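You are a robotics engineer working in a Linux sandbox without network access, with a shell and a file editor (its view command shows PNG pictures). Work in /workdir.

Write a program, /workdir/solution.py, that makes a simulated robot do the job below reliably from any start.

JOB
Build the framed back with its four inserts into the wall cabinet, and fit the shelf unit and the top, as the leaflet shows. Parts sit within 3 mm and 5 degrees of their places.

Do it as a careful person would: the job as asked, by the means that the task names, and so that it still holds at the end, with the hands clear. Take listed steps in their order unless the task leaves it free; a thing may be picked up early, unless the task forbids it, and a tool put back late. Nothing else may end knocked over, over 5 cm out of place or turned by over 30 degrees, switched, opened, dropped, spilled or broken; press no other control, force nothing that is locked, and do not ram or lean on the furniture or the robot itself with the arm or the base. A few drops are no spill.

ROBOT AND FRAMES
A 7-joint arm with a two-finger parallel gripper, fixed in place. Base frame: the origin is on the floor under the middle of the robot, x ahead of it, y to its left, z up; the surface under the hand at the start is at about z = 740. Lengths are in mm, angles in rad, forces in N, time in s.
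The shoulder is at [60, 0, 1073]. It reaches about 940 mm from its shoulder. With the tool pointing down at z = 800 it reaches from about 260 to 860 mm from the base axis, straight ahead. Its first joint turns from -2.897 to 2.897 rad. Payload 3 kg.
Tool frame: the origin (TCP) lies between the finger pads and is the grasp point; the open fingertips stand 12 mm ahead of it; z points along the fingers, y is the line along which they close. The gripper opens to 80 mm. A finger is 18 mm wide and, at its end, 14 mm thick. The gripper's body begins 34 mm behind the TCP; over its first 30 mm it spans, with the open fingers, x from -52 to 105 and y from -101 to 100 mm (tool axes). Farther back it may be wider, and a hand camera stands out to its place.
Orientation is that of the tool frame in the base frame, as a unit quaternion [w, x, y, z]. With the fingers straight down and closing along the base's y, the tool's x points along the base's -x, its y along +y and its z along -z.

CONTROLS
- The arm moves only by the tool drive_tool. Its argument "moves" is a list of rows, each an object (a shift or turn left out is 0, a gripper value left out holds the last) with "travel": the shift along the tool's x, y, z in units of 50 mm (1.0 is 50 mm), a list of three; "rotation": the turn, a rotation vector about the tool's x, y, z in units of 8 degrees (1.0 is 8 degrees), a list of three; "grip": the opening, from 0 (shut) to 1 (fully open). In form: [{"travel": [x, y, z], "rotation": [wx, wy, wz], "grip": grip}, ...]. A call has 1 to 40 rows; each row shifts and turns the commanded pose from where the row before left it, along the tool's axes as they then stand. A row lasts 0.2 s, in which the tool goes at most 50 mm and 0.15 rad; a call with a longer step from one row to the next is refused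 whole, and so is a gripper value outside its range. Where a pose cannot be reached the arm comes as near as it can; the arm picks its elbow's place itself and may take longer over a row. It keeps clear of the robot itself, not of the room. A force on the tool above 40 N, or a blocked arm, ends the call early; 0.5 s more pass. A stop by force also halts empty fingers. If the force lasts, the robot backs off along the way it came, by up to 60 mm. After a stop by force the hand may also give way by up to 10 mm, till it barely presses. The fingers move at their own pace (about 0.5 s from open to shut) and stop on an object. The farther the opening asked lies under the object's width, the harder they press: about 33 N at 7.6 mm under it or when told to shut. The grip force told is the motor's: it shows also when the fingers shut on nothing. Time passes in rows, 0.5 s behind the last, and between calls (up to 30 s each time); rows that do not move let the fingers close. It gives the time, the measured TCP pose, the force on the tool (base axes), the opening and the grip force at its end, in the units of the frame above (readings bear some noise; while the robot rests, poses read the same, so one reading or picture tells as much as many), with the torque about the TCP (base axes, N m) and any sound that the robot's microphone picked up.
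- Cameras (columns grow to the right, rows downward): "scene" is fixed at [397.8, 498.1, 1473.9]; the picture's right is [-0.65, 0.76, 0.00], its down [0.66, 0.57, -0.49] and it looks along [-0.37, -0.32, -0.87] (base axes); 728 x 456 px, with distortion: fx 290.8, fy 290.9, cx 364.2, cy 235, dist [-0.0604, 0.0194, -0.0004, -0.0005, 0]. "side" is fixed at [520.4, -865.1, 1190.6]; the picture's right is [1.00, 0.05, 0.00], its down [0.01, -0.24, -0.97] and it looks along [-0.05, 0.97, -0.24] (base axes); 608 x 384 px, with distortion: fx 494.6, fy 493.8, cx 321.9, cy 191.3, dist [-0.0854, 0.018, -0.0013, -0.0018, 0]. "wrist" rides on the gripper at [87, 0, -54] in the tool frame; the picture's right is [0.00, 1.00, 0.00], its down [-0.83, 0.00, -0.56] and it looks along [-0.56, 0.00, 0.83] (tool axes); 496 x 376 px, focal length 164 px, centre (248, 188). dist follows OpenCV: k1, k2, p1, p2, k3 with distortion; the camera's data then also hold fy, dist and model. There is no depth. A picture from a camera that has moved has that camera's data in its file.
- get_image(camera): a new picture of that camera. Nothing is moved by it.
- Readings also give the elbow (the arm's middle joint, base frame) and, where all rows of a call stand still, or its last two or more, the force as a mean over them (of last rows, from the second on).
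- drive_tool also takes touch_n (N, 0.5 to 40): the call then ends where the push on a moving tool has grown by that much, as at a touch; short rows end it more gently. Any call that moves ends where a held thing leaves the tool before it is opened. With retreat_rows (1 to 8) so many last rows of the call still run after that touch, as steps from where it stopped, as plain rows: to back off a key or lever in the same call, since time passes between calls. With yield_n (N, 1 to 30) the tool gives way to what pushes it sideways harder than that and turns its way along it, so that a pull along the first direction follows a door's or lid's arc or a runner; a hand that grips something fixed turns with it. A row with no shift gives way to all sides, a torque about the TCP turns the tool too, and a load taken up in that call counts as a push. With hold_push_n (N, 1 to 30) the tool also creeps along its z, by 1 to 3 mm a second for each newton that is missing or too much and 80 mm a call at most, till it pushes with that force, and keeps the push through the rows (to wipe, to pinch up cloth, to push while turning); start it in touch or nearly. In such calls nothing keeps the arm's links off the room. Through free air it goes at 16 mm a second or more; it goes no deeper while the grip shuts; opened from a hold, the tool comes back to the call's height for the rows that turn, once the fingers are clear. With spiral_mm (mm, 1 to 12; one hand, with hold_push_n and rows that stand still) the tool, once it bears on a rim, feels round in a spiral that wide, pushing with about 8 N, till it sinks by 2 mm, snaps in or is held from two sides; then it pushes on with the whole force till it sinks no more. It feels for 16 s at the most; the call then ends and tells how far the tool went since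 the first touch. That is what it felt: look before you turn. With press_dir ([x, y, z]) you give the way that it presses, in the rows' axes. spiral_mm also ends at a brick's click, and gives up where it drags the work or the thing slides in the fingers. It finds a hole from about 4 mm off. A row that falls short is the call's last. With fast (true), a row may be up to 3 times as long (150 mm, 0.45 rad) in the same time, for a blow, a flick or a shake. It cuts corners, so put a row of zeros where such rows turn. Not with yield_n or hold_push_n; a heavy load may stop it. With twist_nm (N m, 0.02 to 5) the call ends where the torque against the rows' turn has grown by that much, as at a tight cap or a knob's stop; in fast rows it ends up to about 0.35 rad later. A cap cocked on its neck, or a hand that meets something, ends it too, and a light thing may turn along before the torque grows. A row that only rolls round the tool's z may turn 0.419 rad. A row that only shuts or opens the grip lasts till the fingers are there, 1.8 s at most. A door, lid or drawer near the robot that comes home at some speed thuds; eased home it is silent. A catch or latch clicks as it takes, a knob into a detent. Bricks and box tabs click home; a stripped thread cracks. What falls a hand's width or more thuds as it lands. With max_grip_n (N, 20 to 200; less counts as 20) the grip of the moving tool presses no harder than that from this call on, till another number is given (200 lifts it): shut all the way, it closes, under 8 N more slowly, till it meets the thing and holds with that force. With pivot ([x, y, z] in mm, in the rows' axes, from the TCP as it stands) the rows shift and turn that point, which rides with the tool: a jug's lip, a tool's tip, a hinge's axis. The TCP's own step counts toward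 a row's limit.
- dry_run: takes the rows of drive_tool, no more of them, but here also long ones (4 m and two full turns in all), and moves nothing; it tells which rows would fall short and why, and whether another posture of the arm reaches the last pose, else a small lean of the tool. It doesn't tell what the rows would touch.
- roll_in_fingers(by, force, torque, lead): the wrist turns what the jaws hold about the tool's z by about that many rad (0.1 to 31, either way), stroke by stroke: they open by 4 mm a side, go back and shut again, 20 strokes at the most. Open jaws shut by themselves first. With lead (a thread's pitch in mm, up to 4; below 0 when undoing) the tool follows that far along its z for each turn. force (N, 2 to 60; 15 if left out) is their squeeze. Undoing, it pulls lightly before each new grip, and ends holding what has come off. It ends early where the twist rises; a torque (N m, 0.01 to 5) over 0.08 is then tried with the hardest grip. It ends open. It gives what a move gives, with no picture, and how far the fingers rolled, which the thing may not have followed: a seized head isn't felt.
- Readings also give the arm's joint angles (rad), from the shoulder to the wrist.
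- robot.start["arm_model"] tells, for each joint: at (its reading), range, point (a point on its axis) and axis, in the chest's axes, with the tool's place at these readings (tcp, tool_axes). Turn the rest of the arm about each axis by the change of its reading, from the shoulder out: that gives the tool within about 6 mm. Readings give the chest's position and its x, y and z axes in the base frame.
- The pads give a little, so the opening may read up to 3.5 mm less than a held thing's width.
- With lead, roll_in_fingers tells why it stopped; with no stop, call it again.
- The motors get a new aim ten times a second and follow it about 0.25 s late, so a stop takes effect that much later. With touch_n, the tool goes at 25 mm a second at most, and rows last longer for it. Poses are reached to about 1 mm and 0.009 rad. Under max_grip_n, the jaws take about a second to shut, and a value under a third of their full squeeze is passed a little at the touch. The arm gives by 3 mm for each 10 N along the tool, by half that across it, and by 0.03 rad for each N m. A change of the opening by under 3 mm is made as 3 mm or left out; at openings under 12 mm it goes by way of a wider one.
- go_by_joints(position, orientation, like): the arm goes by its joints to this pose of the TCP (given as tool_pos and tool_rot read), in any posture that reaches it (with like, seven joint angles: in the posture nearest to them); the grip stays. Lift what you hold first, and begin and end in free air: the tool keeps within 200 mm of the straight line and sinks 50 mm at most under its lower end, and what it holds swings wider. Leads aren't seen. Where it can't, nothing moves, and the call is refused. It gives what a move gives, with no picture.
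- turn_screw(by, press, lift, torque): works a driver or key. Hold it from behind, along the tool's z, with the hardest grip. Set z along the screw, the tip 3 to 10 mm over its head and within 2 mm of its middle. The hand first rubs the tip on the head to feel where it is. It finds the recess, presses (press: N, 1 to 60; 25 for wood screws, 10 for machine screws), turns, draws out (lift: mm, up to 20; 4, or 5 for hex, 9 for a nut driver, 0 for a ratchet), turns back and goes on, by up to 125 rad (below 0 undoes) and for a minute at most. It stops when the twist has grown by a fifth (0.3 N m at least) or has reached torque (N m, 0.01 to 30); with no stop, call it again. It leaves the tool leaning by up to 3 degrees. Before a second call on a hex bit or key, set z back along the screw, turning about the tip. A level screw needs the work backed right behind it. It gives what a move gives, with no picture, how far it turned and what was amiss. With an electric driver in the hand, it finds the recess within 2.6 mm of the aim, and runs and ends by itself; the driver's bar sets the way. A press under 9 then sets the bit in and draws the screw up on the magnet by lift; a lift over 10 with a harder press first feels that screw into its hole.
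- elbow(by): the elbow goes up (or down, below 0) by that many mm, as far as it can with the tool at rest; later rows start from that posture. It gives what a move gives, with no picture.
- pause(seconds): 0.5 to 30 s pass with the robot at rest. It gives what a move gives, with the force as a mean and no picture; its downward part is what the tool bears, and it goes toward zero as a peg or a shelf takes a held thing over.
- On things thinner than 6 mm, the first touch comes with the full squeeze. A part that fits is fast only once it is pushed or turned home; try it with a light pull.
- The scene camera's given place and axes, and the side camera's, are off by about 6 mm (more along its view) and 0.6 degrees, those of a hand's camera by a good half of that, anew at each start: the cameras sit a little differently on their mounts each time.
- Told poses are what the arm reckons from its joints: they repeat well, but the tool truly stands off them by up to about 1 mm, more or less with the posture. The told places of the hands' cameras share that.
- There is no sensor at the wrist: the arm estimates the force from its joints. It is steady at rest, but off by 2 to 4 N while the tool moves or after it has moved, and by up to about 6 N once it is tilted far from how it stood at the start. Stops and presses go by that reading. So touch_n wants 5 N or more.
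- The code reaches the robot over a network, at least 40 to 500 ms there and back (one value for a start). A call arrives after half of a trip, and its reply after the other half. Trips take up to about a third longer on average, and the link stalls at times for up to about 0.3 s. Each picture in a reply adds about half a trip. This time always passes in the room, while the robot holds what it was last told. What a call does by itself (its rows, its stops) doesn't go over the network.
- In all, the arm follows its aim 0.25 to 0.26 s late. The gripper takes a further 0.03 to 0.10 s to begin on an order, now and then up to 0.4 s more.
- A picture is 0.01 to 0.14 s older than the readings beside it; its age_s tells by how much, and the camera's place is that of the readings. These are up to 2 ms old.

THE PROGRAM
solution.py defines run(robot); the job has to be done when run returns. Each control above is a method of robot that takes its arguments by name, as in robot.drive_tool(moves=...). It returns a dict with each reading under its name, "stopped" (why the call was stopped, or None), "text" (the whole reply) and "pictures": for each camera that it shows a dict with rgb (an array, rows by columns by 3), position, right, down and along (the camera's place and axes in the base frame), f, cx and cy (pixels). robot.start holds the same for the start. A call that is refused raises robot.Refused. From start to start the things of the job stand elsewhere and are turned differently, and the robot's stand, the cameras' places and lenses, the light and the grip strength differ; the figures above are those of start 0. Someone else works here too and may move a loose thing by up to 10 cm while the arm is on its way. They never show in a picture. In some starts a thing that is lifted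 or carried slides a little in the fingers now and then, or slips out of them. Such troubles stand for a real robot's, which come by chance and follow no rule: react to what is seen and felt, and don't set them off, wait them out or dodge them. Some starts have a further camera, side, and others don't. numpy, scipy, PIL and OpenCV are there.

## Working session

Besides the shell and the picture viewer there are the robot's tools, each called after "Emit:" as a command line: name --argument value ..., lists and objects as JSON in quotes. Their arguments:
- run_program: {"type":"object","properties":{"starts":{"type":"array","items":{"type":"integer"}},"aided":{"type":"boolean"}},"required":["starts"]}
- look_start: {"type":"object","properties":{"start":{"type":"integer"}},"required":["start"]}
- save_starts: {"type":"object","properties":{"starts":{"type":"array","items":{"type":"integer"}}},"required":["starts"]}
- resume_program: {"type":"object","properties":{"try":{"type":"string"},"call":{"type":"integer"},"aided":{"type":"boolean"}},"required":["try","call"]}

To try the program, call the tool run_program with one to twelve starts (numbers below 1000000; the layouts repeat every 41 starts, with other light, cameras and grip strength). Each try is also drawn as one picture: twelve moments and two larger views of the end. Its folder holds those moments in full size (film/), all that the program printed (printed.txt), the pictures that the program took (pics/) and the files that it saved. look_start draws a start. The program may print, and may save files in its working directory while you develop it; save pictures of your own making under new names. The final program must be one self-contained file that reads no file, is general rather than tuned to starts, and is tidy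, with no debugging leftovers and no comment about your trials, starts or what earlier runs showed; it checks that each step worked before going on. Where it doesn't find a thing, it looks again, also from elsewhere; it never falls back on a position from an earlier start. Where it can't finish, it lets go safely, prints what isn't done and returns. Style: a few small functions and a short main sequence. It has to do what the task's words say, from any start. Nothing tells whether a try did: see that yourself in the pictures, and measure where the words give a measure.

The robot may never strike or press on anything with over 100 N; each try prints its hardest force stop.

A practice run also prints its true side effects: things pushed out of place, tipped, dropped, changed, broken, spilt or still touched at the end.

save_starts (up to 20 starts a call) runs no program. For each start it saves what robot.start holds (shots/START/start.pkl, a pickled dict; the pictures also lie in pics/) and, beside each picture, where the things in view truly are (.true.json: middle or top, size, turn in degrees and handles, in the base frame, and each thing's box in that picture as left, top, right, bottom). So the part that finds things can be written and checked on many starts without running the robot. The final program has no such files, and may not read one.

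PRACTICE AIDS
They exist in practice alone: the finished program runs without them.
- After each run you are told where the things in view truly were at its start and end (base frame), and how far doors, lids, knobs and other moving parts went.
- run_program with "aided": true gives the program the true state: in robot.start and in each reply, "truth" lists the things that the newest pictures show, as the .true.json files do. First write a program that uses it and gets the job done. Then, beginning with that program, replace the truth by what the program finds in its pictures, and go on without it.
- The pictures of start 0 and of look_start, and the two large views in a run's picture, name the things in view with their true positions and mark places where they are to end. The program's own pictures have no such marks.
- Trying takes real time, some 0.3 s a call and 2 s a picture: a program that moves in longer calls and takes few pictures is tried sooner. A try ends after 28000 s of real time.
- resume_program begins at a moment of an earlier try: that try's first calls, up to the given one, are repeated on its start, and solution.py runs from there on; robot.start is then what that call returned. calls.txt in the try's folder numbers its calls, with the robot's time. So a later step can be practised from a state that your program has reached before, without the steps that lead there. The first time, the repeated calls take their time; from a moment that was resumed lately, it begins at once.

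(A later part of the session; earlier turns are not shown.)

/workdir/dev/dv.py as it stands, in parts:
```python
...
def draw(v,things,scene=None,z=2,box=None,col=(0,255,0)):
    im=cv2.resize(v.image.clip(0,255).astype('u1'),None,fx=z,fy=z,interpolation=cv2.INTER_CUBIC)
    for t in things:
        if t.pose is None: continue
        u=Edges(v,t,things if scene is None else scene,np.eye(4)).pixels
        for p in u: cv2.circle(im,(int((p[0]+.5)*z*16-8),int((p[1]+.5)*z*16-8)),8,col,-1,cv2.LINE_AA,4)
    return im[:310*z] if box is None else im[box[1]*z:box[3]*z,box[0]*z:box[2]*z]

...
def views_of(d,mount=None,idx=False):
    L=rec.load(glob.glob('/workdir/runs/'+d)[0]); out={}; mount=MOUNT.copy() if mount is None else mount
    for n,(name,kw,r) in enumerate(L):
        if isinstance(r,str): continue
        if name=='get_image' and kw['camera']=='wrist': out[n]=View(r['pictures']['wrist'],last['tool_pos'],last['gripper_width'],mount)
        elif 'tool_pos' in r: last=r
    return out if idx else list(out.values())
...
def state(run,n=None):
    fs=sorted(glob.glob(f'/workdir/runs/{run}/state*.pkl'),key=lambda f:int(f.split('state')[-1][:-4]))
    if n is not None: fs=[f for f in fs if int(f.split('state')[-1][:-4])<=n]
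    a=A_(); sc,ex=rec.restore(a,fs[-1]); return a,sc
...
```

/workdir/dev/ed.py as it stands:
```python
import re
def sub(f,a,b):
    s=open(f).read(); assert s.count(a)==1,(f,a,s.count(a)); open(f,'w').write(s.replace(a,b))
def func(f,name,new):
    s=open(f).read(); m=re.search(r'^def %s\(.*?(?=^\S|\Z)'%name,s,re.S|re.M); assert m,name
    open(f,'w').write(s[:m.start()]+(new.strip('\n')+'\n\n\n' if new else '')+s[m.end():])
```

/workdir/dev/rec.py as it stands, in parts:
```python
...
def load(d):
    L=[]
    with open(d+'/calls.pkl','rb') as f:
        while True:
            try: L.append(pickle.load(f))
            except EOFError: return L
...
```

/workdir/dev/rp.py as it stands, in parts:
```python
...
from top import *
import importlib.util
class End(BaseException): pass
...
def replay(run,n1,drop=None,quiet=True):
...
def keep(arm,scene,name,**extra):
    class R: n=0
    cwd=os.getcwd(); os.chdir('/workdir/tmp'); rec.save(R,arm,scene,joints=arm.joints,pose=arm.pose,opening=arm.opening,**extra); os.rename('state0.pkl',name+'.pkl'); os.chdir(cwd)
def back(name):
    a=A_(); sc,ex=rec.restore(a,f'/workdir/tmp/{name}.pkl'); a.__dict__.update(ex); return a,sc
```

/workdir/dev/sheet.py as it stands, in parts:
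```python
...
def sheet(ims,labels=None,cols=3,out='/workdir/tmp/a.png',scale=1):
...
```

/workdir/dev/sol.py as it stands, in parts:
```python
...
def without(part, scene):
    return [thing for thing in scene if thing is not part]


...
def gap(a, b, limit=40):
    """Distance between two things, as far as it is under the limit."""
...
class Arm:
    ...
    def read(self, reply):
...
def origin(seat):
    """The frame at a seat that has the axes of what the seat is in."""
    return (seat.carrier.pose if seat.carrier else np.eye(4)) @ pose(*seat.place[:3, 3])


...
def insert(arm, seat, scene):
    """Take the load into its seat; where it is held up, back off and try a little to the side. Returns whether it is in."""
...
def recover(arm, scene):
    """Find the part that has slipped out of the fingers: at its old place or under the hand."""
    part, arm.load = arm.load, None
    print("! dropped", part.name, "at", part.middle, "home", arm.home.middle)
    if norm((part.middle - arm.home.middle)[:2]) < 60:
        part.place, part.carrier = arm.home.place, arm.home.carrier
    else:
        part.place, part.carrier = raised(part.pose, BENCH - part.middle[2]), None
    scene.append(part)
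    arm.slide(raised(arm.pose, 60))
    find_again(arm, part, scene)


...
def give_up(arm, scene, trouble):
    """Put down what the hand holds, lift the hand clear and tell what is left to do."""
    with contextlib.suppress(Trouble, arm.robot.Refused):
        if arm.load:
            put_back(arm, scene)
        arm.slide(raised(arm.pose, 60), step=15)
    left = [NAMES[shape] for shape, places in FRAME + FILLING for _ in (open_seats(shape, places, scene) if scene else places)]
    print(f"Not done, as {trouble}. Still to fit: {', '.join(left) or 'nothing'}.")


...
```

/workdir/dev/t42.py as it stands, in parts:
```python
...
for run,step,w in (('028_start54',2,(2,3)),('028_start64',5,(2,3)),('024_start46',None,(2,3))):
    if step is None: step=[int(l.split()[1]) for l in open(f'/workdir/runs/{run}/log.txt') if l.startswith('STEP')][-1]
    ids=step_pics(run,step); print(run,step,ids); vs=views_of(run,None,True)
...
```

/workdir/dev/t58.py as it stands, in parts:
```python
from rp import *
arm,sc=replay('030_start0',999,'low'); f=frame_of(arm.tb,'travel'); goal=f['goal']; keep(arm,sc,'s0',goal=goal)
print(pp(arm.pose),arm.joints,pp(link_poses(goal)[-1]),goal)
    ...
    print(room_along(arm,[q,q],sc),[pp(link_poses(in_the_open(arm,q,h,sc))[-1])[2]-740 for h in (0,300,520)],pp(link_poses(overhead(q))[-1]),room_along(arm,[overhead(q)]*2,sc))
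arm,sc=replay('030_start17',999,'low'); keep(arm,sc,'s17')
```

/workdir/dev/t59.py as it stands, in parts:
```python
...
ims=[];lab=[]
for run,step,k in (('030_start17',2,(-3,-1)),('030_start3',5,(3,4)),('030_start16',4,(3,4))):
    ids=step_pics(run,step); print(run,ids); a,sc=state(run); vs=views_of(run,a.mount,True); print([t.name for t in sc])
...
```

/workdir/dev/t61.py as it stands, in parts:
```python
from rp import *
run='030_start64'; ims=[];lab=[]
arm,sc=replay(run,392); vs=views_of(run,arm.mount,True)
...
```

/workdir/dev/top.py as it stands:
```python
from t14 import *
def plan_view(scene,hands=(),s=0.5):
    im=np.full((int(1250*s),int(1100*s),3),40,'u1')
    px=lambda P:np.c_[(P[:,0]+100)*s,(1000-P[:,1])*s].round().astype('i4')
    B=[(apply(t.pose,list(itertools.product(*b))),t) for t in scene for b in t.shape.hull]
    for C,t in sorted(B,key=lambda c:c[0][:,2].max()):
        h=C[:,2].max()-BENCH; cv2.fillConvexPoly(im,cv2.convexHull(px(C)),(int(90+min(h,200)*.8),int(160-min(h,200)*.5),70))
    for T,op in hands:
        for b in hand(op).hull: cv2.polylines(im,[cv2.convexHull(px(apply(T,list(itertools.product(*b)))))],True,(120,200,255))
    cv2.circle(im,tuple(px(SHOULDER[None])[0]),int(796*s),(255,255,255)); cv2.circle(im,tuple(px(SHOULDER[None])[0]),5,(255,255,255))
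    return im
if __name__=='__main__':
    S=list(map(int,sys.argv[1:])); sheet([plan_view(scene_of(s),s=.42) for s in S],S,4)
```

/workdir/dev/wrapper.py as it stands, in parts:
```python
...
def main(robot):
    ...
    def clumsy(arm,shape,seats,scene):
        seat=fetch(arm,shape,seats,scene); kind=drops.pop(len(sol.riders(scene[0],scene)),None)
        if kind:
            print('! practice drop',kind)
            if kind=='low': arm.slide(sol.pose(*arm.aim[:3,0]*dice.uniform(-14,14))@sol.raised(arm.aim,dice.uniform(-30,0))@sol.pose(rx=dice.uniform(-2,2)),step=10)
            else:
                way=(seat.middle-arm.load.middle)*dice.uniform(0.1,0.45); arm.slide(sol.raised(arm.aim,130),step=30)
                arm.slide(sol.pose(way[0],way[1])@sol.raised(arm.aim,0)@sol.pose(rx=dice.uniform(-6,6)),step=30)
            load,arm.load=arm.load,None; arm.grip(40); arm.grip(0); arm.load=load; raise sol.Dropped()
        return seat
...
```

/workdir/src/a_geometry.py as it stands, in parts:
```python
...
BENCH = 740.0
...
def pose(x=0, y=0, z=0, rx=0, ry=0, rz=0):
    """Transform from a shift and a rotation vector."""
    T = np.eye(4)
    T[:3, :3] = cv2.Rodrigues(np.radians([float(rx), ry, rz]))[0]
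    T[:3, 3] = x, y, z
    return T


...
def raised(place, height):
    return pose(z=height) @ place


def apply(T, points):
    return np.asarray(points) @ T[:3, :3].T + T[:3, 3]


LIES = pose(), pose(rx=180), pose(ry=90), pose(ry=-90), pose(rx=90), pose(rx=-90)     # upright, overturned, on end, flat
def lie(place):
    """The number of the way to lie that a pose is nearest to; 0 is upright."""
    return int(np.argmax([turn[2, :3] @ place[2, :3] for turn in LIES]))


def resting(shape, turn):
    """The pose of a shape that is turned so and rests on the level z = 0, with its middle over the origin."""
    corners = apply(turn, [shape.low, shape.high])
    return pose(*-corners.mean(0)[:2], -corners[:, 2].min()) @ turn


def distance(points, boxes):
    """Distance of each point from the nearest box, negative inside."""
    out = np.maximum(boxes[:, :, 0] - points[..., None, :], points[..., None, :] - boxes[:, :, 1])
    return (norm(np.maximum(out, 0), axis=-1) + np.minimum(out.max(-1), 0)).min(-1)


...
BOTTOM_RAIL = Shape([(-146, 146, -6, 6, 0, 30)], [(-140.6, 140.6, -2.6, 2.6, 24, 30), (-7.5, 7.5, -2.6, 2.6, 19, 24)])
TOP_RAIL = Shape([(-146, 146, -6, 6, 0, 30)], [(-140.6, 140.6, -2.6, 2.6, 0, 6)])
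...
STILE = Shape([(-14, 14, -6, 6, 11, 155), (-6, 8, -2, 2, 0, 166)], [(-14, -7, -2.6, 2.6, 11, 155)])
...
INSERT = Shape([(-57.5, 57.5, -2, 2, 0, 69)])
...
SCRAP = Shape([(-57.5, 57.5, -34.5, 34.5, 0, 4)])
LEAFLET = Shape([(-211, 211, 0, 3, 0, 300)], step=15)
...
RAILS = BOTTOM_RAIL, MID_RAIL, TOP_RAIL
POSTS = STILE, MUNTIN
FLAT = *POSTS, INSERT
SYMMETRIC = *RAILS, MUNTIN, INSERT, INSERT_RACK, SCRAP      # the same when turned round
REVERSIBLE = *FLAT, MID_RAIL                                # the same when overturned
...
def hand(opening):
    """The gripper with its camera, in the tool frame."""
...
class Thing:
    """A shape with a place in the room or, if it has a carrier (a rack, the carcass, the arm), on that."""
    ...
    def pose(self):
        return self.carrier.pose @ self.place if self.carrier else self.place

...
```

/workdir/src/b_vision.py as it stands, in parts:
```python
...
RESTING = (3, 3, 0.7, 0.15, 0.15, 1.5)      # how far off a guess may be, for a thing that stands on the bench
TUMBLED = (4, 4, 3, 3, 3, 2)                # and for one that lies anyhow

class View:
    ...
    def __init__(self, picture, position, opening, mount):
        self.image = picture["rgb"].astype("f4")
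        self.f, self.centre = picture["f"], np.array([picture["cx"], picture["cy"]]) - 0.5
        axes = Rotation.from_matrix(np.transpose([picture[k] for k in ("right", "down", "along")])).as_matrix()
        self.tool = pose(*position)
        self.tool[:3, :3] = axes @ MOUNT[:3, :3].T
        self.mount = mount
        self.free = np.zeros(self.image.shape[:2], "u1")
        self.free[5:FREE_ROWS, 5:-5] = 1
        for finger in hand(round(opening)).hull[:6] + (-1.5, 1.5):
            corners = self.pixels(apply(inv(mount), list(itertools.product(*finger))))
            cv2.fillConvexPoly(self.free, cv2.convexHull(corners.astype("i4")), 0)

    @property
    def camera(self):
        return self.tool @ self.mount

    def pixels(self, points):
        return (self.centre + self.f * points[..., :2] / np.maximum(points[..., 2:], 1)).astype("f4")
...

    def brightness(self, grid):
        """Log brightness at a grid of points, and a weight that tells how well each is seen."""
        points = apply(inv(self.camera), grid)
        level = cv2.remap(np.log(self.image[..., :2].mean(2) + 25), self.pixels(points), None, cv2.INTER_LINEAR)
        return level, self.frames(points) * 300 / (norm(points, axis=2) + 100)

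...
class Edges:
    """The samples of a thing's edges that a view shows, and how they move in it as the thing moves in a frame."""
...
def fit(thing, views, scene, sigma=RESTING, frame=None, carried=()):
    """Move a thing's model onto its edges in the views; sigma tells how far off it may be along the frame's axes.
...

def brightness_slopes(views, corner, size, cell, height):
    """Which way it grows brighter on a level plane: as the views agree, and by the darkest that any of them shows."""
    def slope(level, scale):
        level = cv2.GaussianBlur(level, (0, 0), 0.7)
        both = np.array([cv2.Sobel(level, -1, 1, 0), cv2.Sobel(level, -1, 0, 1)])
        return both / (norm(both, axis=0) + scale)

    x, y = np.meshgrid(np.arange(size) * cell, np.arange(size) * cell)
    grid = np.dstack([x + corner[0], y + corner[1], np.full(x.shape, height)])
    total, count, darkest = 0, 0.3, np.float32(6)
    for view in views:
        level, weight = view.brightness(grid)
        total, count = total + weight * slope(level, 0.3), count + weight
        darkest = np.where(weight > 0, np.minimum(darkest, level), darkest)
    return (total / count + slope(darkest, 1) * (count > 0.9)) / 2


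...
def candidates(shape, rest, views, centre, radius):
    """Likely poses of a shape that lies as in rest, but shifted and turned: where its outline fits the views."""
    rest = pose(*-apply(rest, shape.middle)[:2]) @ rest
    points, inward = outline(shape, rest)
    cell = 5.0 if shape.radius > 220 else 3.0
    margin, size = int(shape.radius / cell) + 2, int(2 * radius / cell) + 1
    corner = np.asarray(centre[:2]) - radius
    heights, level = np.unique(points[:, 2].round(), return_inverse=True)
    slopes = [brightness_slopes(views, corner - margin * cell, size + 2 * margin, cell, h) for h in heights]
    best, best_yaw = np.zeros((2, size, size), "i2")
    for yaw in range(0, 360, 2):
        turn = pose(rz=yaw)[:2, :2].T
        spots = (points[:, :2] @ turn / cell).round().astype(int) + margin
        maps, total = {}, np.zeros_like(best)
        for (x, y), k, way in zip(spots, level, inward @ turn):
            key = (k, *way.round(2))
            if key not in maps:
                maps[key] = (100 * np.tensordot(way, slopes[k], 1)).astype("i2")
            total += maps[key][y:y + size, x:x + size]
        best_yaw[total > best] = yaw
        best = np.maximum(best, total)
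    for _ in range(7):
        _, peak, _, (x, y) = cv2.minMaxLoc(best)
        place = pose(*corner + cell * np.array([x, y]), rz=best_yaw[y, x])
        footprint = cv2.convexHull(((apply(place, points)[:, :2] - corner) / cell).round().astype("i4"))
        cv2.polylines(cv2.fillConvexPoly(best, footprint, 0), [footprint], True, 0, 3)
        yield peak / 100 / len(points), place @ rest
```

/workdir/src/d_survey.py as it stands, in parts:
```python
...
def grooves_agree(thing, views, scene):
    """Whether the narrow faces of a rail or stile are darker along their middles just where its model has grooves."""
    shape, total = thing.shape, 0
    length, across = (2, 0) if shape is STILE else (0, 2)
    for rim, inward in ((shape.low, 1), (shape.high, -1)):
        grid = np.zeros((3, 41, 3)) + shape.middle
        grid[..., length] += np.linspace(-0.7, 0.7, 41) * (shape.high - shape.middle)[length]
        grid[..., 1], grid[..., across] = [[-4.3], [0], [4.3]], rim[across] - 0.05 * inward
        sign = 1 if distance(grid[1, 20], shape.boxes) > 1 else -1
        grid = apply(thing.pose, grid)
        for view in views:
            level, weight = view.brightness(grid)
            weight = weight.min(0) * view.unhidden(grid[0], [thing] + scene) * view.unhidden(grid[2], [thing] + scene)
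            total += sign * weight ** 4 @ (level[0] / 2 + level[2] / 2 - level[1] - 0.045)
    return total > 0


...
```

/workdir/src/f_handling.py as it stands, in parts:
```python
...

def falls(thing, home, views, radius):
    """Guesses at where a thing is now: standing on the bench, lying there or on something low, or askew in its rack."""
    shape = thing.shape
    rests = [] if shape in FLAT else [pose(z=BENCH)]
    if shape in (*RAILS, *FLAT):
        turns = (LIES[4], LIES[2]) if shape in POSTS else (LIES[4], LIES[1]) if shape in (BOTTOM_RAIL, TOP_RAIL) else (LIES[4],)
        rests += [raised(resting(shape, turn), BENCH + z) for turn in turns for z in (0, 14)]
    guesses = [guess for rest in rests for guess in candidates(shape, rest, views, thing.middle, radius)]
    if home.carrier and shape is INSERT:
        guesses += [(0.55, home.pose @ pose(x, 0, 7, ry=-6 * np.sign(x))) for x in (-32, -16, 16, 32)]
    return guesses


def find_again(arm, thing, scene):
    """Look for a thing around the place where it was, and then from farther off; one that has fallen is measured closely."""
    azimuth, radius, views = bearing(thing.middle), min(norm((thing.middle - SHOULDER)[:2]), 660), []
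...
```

View /workdir/tmp/a.png

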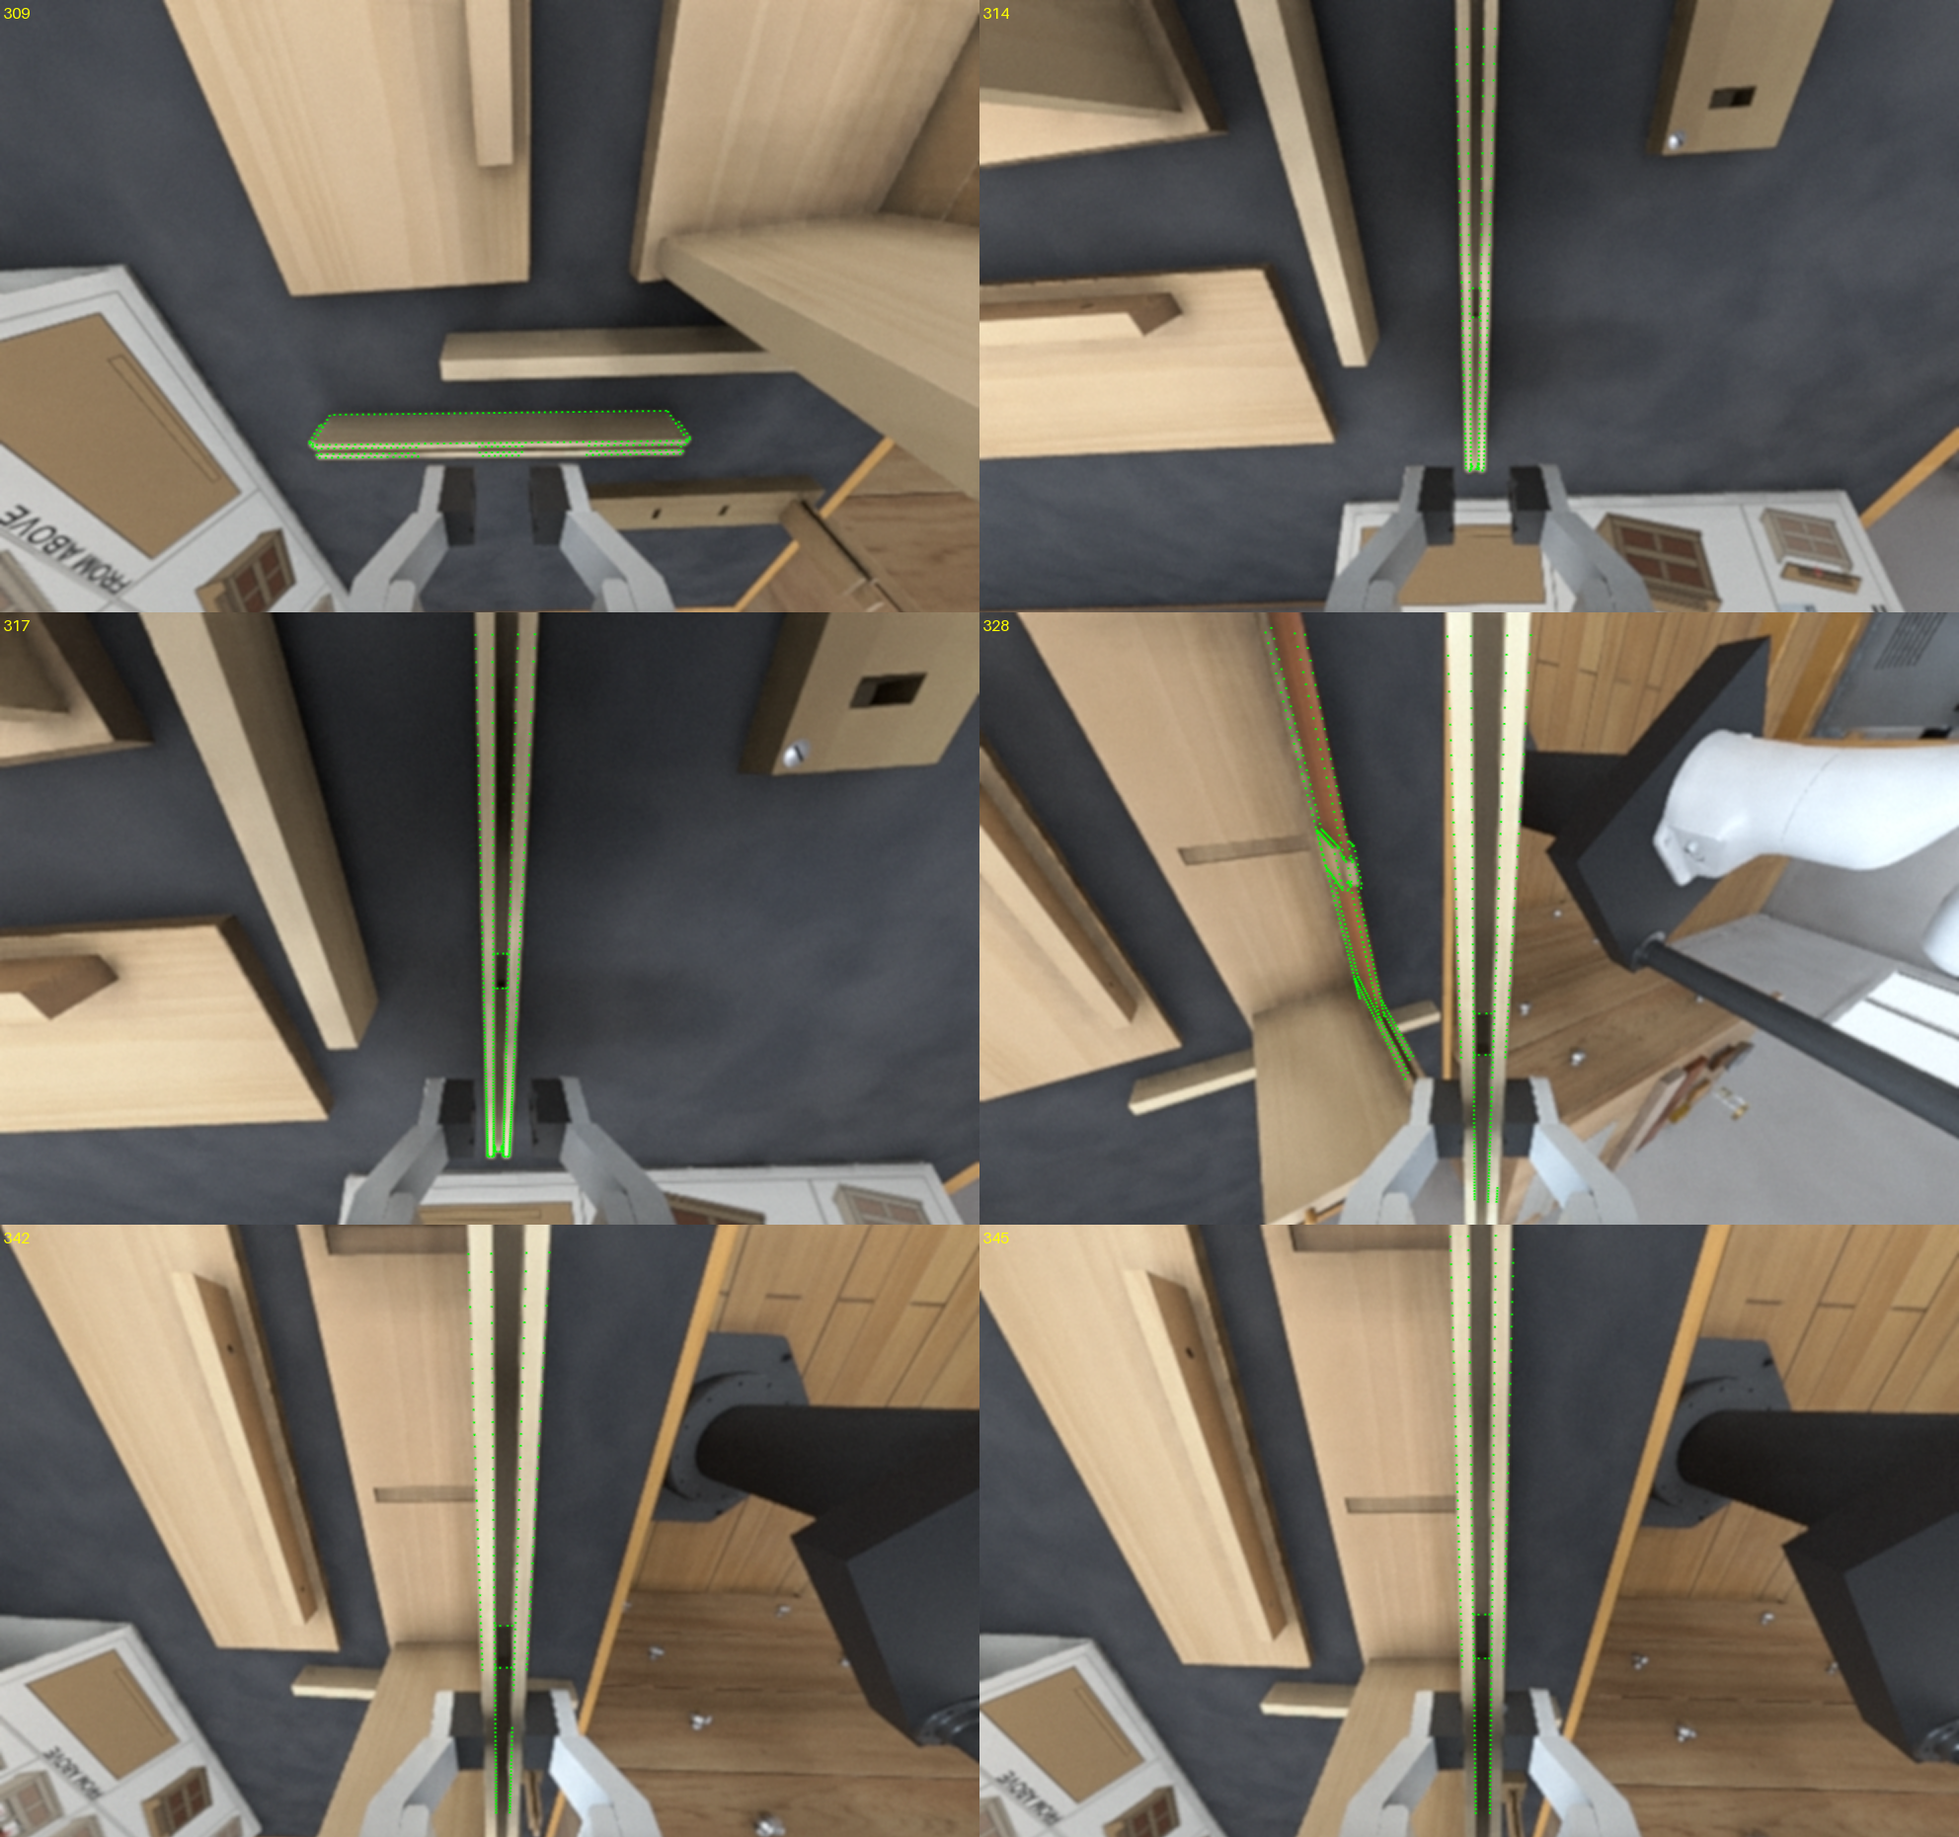

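```bash
cd /workdir/dev; for r in 028_start194 028_start64 025_start127 028_start54; do echo $r; grep -n "STEP\|^!\|picture\|Not done" ../runs/$r/log.txt | tail -14 | tr -s ' ' | cut -d: -f2 | tr '\n' ' '; echo; done; cat > t63.py <<'E'
from rp import *
cases={}
for run,drop,kind in (('030_start17',1,'low'),('030_start3',2,'low'),('030_start16',1,'low'),('030_start1',1,'swing'),('030_start1',2,'low'),('030_start0',1,'low'),('030_start64',1,None),('030_start3',1,'swing')):
    L=open(f'/workdir/runs/{run}/log.txt').read().split('\n'); k=0
    ix=[i for i,l in enumerate(L) if l.startswith('! practice drop' if kind else '! dropped')][drop-1]
    ids=[]
    for l in L[ix:]:
        if l.strip().endswith('picture'): ids.append(int(l.split()[0][1:]))
        if l.startswith(('   hold','   shift','Not done')): break
    arm,sc=replay(run,ids[0]-1,kind); 
    vs=views_of(run,arm.mount,True); name=[l for l in L[ix:] if l.startswith('! dropped')][0].split(' at ')[0][10:]
    print(run,name,ids,sc[-1].name)
    keep(arm,sc,f'case_{run}_{drop}',run=run,ids=ids)
E
python t63.py 2>&1 | grep -v '== state'
```

```text
028_start194
 #66 picture  #69 picture ! found again bottom rail [50.27 93.57 -0.17 0.01 0.13 4.17]  #74 picture  #77 picture  #92 picture  #97 picture  #100 picture  #103 picture  #106 picture  #109 picture  #112 picture Not done, as the bottom rail is not found. Still to fit ! end 
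028_start64
 #262 picture  #268 picture STEP 5 insert  #273 picture  #276 picture ! dropped insert at [588.26 132.42 866.53] home [587.97 133.02 776.93]  #285 picture  #288 picture  #291 picture  #294 picture  #297 picture  #300 picture Not done, as the insert is not found. Still to fit ! end 
025_start127
 #219 picture  #225 picture STEP 4 insert  #231 picture  #234 picture ! dropped insert at [622.51 309.84 866.92] home [623.46 309.5 777.01]  #243 picture  #246 picture  #249 picture  #252 picture  #255 picture  #258 picture Not done, as the insert is not found. Still to fit ! end 
028_start54
 #100 picture  #107 picture STEP 2 stile  #111 picture  #114 picture ! dropped stile at [331.2 616.21 918.71] home [332.12 616.32 828.63]  #122 picture  #125 picture  #128 picture  #131 picture  #134 picture  #137 picture Not done, as the stile is not found. Still to fit ! end 
030_start17 stile [132, 135, 138, 141, 144, 147, 150, 153, 158, 162] stile
030_start3 insert [396, 399, 402, 405, 408, 411, 414, 417, 420, 423, 426, 430] insert
030_start16 insert [206, 209, 212, 216, 220, 223, 226, 229, 232, 236, 240, 243, 246, 249, 252, 256, 260, 263] insert
030_start1 bottom rail [52, 55, 58, 62, 67, 72, 77] bottom rail
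030_start1 insert [322, 325, 328, 332, 337, 342, 347] insert
030_start0 bottom rail [54, 57, 60, 63, 68, 73, 79] bottom rail
Traceback (most recent call last):
  File "/workdir/dev/t63.py", line 10, in <module>
    arm,sc=replay(run,ids[0]-1,kind);
           ~~~~~~^^^^^^^^^^^^^^^^^^^
  File "/workdir/dev/rp.py", line 31, in replay
    try: build(arm,FRAME+FILLING,scene)
         ~~~~~^^^^^^^^^^^^^^^^^^^^^^^^^
  File "/workdir/dev/sol.py", line 1393, in build
    install(arm, shape, seats, scene)
    ~~~~~~~^^^^^^^^^^^^^^^^^^^^^^^^^^
  File "/workdir/dev/sol.py", line 1351, in install
    seat = fetch(arm, shape, seats, scene)
  File "/workdir/dev/rp.py", line 23, in clumsy
    seat=fetch0(arm,shape,seats,scene)
  File "/workdir/dev/sol.py", line 1084, in fetch
    shift(arm, plan, scene)
    ~~~~~^^^^^^^^^^^^^^^^^^
  File "/workdir/dev/t14.py", line 13, in fake_shift
    out+=' [%s%s%d,%d,%d%s]'%(part.name[0]+part.name[-1],'D' if plan[2]<1 else 'C',*offset(part.pose,plan[1].pose)[[0,1,5]].round(),'r' if abs(plan[0].lean[1,2])>.01 else 'P' if not plan[0].width else ''); part.pose=plan[1].pose; return True
    ^^^
NameError: name 'out' is not defined. Did you mean: 'oct'?
```

```bash
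cd /workdir/dev; sed -i 's/^import importlib.util/sol.shift=shift/' rp.py; cat > t63b.py <<'E'
from rp import *
arm,sc=replay('030_start64',200); 
L=open('/workdir/runs/030_start64/log.txt').read().split('\n'); ix=[i for i,l in enumerate(L) if l.startswith('! dropped')][0]
ids=[int(l.split()[0][1:]) for l in L[ix:ix+90] if l.strip().endswith('picture')][:7]; arm,sc=replay('030_start64',ids[0]-1); keep(arm,sc,'case_030_start64_1',run='030_start64',ids=ids); print(ids,sc[-1].name)
for run,ids,sh,home in (('028_start64',[285,288,291,294,297,300],INSERT,(588,133,777)),('025_start127',[243,246,249,252,255,258],INSERT,(623,309,777)),('028_start54',[122,125,128,131,134,137],STILE,(332,616,828)),('028_start194',[97,100,103,106,109,112],BOTTOM_RAIL,(400,520,755))):
    a,sc=state(run,ids[0]); p=min((t for t in sc if t.shape is sh),key=lambda t:norm(t.middle-home)); sc=without(p,sc)+[p]
    a.load=a.home=a.joints=a.pose=a.opening=None; keep(a,sc,f'case_{run}_1',run=run,ids=ids)
E
python t63b.py 2>&1 | grep -v '== state'; ls ../tmp/case_*; grep -n "dropped" ../runs/028_start194/log.txt; awk '/dropped/{p=1} p&&/picture/{print $1}' ../runs/028_start194/log.txt | tr '\n' ' '
```

```text
[64, 67, 70, 74, 79, 84, 89] bottom rail
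../tmp/case_025_start127_1.pkl
../tmp/case_028_start194_1.pkl
../tmp/case_028_start54_1.pkl
../tmp/case_028_start64_1.pkl
../tmp/case_030_start0_1.pkl
../tmp/case_030_start16_1.pkl
../tmp/case_030_start17_1.pkl
../tmp/case_030_start1_1.pkl
../tmp/case_030_start1_2.pkl
../tmp/case_030_start3_2.pkl
../tmp/case_030_start64_1.pkl
80:! dropped bottom rail at [ 465.96  361.37 1125.04] home [349.64 474.22 755.16]
#63 #66 #69 #74 #77 #92 #97 #100 #103 #106 #109 #112 
```

```bash
cd /workdir/src; python - <<'E'
import sys; sys.path.insert(0,'../dev')
from ed import *
func('a_geometry.py','resting','''
def resting(shape, turn):
    """The pose of a shape that is turned so and rests on the level z = 0, with its middle over the origin."""
    return pose(*-apply(turn, shape.middle)[:2], -apply(turn, shape.points)[:, 2].min()) @ turn
''')
sub('b_vision.py','''    def brightness(self, grid):
        """Log brightness at a grid of points, and a weight that tells how well each is seen."""
        points = apply(inv(self.camera), grid)
        level = cv2.remap(np.log(self.image[..., :2].mean(2) + 25), self.pixels(points), None, cv2.INTER_LINEAR)
''','''    def brightness(self, grid, red=False):
        """Log brightness, or redness, at a grid of points, and a weight that tells how well each is seen."""
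        points = apply(inv(self.camera), grid)
        level = cv2.remap(self.redness if red else self.lightness, self.pixels(points), None, cv2.INTER_LINEAR)
''')
sub('b_vision.py','''        self.image = picture["rgb"].astype("f4")
''','''        self.image = picture["rgb"].astype("f4")
        red, green = np.log(self.image[..., 0] + 25), np.log(self.image[..., 1] + 25)
        self.lightness, self.redness = (red + green) / 2, 2.5 * (red - green)
''')
sub('b_vision.py','''        for finger in hand(round(opening)).hull[:6] + (-1.5, 1.5):
            corners = self.pixels(apply(inv(mount), list(itertools.product(*finger))))
            cv2.fillConvexPoly(self.free, cv2.convexHull(corners.astype("i4")), 0)
''','''        for finger in hand(round(opening)).hull[:6] + (-1.5, 1.5):
            self.blank(list(itertools.product(*finger)))

    def blank(self, points):
        """Leave out of the picture what a body with these points, given in the tool's frame, hides."""
        points = apply(inv(self.mount), points)
        cv2.fillConvexPoly(self.free, cv2.convexHull(self.pixels(points[points[:, 2] > 1]).astype("i4")), 0)
''')
sub('b_vision.py','def brightness_slopes(views, corner, size, cell, height):','def brightness_slopes(views, corner, size, cell, height, red):')
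sub('b_vision.py','level, weight = view.brightness(grid)\n        total','level, weight = view.brightness(grid, red)\n        total')
sub('b_vision.py','''np.unique(points[:, 2].round(), return_inverse=True)
    slopes = [brightness_slopes(views, corner - margin * cell, size + 2 * margin, cell, h) for h in heights]''',
'''np.unique(2 * (points[:, 2] / 2).round(), return_inverse=True)
    slopes = [brightness_slopes(views, corner - margin * cell, size + 2 * margin, cell, h, shape in CHERRY) for h in heights]''')
sub('a_geometry.py','''SYMMETRIC = ''','''CHERRY = INSERT, SCRAP                                      # of red wood
SYMMETRIC = ''')
func('d_survey.py','locate','''
def twins(shape, place):
    """The poses in which a shape has nearly the same outline as in this one."""
    middle = pose(*shape.middle)
    if shape in (BOTTOM_RAIL, TOP_RAIL) and lie(place):
        return place, place @ middle @ pose(rx=180) @ inv(middle)
    return (place, place @ middle @ pose(rz=180) @ inv(middle))[:1 if shape in (*SYMMETRIC, LEAFLET) else 2]


def locate(thing, guesses, views, scene, least=0.8):
    """Add a thing to the scene at the best of some guesses, each a likeness and a pose; returns whether any is good."""
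    others, best = without(thing, scene), (least, None)
    for likeness, guess in sorted(guesses, key=lambda guess: -guess[0]):
        for twin in (Thing(thing.shape, place) for place in twins(thing.shape, guess)):
            if likeness + 0.9 > best[0] and apart(twin, others, 8):
                score = [fit(twin, views, others, sigma) for sigma in ((RESTING,) if guess[2, 2] > 0.9999 else TUMBLED)][-1]
                merit = likeness + score * apart(twin, others, 2.5)
                if thing.shape in (*RAILS, STILE) and not grooves_agree(twin, views, others):
                    merit -= 0.5
                print("   ", thing.name, lie(guess), round(likeness, 2), round(merit, 2), twin.middle.round(), twin.pose[2, :3])
                best = max(best, (merit, twin.pose), key=lambda b: b[0])
    if best[1] is not None:
        thing.place, thing.carrier = best[1], None
        scene[:] = scene if thing in scene else scene + [thing]
    return best[1] is not None
''')
func('d_survey.py','apart','''
def apart(thing, scene, slack):
    """Whether a thing keeps out of the bench and all other things, but for some slack."""
    return apply(thing.pose, thing.shape.points)[:, 2].min() > BENCH - 2 * slack and all(
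        gap(thing, other, 0) > -slack and distance(apply(inv(other.pose), thing.middle), other.shape.hull) > 0
        for other in scene)
''')
sub('b_vision.py','TUMBLED = (4, 4, 3, 3, 3, 2)                # and for one that lies anyhow','TUMBLED = (4, 4, 4, 6, 6, 3), (2, 2, 2, 3, 3, 1)      # and, in two rounds, for one that lies anyhow')
func('f_handling.py','falls','''
def falls(thing, home, views, radius):
    """Guesses at where a thing is now: standing or lying on the bench or on something low, leaning, or askew in its rack."""
    shape = thing.shape
    rests = [] if shape in FLAT else [pose(z=BENCH)]
    if shape in (*RAILS, *FLAT):
        flat = pose(rz=90 * (shape in POSTS)) @ LIES[4]
        rolls = (0, 14, 35, 55) if shape is INSERT else (0, 40, 90)
        turns = [pose(rx=roll) for roll in rolls] + [pose(ry=rise * 28 / shape.radius) for rise in (16, 32)]
        rests += [raised(resting(shape, turn @ flat), BENCH + z) for turn in turns for z in (0, 15)]
    guesses = [guess for rest in rests for guess in candidates(shape, rest, views, thing.middle, radius)]
    if home.carrier and shape is INSERT:
        guesses += [(0.55, home.pose @ pose(x, 0, 7, ry=-6 * np.sign(x))) for x in (-32, -16, 16, 32)]
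    return guesses
''')
E
cd ../dev; ./build.sh; cat > t64.py <<'E'
from rp import *
ims=[];lab=[]
for f in sys.argv[2:]:
    a,sc=back('case_'+f); vs=views_of(a.run,a.mount,True); part=sc[-1]; home=Thing(part.shape,part.place,part.carrier)
    if f=='028_start194_1': a.ids=[63,66,69]; part.place=raised(pose(466,361),BENCH)
    views=[vs[i] for i in a.ids[:3]]; t0=time.time(); o=io.StringIO()
    with contextlib.redirect_stdout(o): ok=locate(part,falls(part,home,views,220),views,sc,0.5)
    L=o.getvalue().strip().split('\n'); key=lambda l:-float(l.split('[')[0].split()[-1]); L.sort(key=key)
    print(f,ok,'%.0fs'%(time.time()-t0),len(L)); print('\n'.join(L[:4]))
    m=lambda l:np.array(l.split('[')[1].split(']')[0].split(),float); far=[l for l in L if norm(m(l)-m(L[0]))>25]; print('  other',far[:1])
    v=max([vs[i] for i in a.ids],key=lambda v:Edges(v,part,sc,np.eye(4)).worth.sum()); u=v.pixels(apply(inv(v.camera),part.middle)).astype(int); x,y=np.clip(u-(100,75),0,(296,226))
    ims.append(draw(v,[part],sc,z=3,box=(x,y,x+200,y+150))); lab.append(f)
pickle.dump((ims,lab),open(f'/workdir/tmp/o{sys.argv[1]}.pkl','wb'))
E
cat > t65.py <<'E'
from dv import *
a,b=[pickle.load(open(f'/workdir/tmp/o{k}.pkl','rb')) for k in (1,2)]; sheet(a[0]+b[0],a[1]+b[1],3)
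E
(python t64.py 1 025_start127_1 028_start194_1 028_start54_1 028_start64_1 030_start0_1 > ../tmp/p1.txt & python t64.py 2 030_start16_1 030_start17_1 030_start1_1 030_start1_2 030_start3_2 030_start64_1 > ../tmp/p2.txt; wait); cat ../tmp/p1.txt ../tmp/p2.txt; python t65.py
```

```text
025_start127_1 True 10s 38
    insert 4 0.41 1.26 [774. 460. 749.] [-0.06  1.   -0.03]
    insert 4 0.48 0.87 [538. 209. 765.] [-0.22  0.97 -0.07]
    insert 4 0.37 0.87 [502. 189. 765.] [-0.02  0.75 -0.66]
    insert 4 0.44 0.86 [601. 303. 770.] [-0.28  0.95  0.09]
  other ['    insert 4 0.48 0.87 [538. 209. 765.] [-0.22  0.97 -0.07]']
028_start194_1 True 6s 2
    bottom rail 4 0.48 1.36 [479. 424. 759.] [ 0.01 -1.   -0.02]
bottom rail 4 0.48 0.94 [479. 424. 760.] [ 0.  1. -0.]
  other []
028_start54_1 True 5s 2
    stile 4 0.62 1.5 [353. 701. 747.] [-0.07 -1.   -0.  ]
stile 4 0.62 1.04 [353. 701. 747.] [0.12 0.99 0.  ]
  other []
028_start64_1 True 7s 8
    insert 4 0.51 1.39 [812. 357. 744.] [-0.01  1.    0.01]
    insert 0 0.55 1.28 [582. 140. 784.] [ 0.12 -0.01  0.99]
    insert 0 0.55 1.14 [567. 154. 786.] [ 0.12 -0.01  0.99]
insert 0 0.55 0.98 [612. 110. 780.] [-0.05 -0.01  1.  ]
  other ['    insert 0 0.55 1.28 [582. 140. 784.] [ 0.12 -0.01  0.99]']
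030_start0_1 True 6s 2
    bottom rail 4 0.63 1.55 [339. 413. 747.] [ 0.   -0.99 -0.11]
bottom rail 4 0.63 1.04 [339. 413. 746.] [0.   1.   0.06]
  other []
030_start16_1 True 7s 14
    insert 4 0.56 1.43 [555. 232. 760.] [-0.    1.   -0.02]
    insert 4 0.56 1.43 [555. 232. 760.] [-0.    1.   -0.02]
    insert 4 0.56 1.43 [555. 232. 760.] [0.   1.   0.02]
    insert 4 0.53 1.4 [555. 232. 760.] [0.   1.   0.02]
  other ['    insert 0 0.55 0.69 [531. 272. 789.] [-0.03  0.09  1.  ]']
030_start17_1 True 5s 1
stile 4 0.48 1.41 [279. 662. 753.] [0.61 0.79 0.01]
  other []
030_start1_1 True 5s 1
bottom rail 1 0.64 1.62 [310. 353. 768.] [ 0.    0.01 -1.  ]
  other []
030_start1_2 True 5s 1
insert 4 0.6 1.54 [602. 229. 752.] [0.04 0.96 0.27]
  other []
030_start3_2 True 12s 39
    insert 4 0.6 1.21 [663.  68. 767.] [-0.15  0.97  0.18]
    insert 4 0.55 1.2 [661.  68. 776.] [-0.05  1.   -0.03]
    insert 4 0.49 1.15 [662.  68. 773.] [ 0.12  0.91 -0.39]
    insert 4 0.53 1.04 [599.  15. 763.] [-0.09  0.81 -0.59]
  other ['    insert 4 0.53 1.04 [599.  15. 763.] [-0.09  0.81 -0.59]']
030_start64_1 True 9s 9
    bottom rail 4 0.49 1.45 [425. 376. 760.] [-0.    1.    0.03]
bottom rail 4 0.61 1.09 [425. 376. 760.] [-0.    1.    0.05]
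    bottom rail 4 0.6 1.08 [425. 376. 760.] [ 0.   -1.    0.05]
    bottom rail 4 0.58 1.06 [425. 376. 760.] [-0.    1.    0.05]
  other []
```

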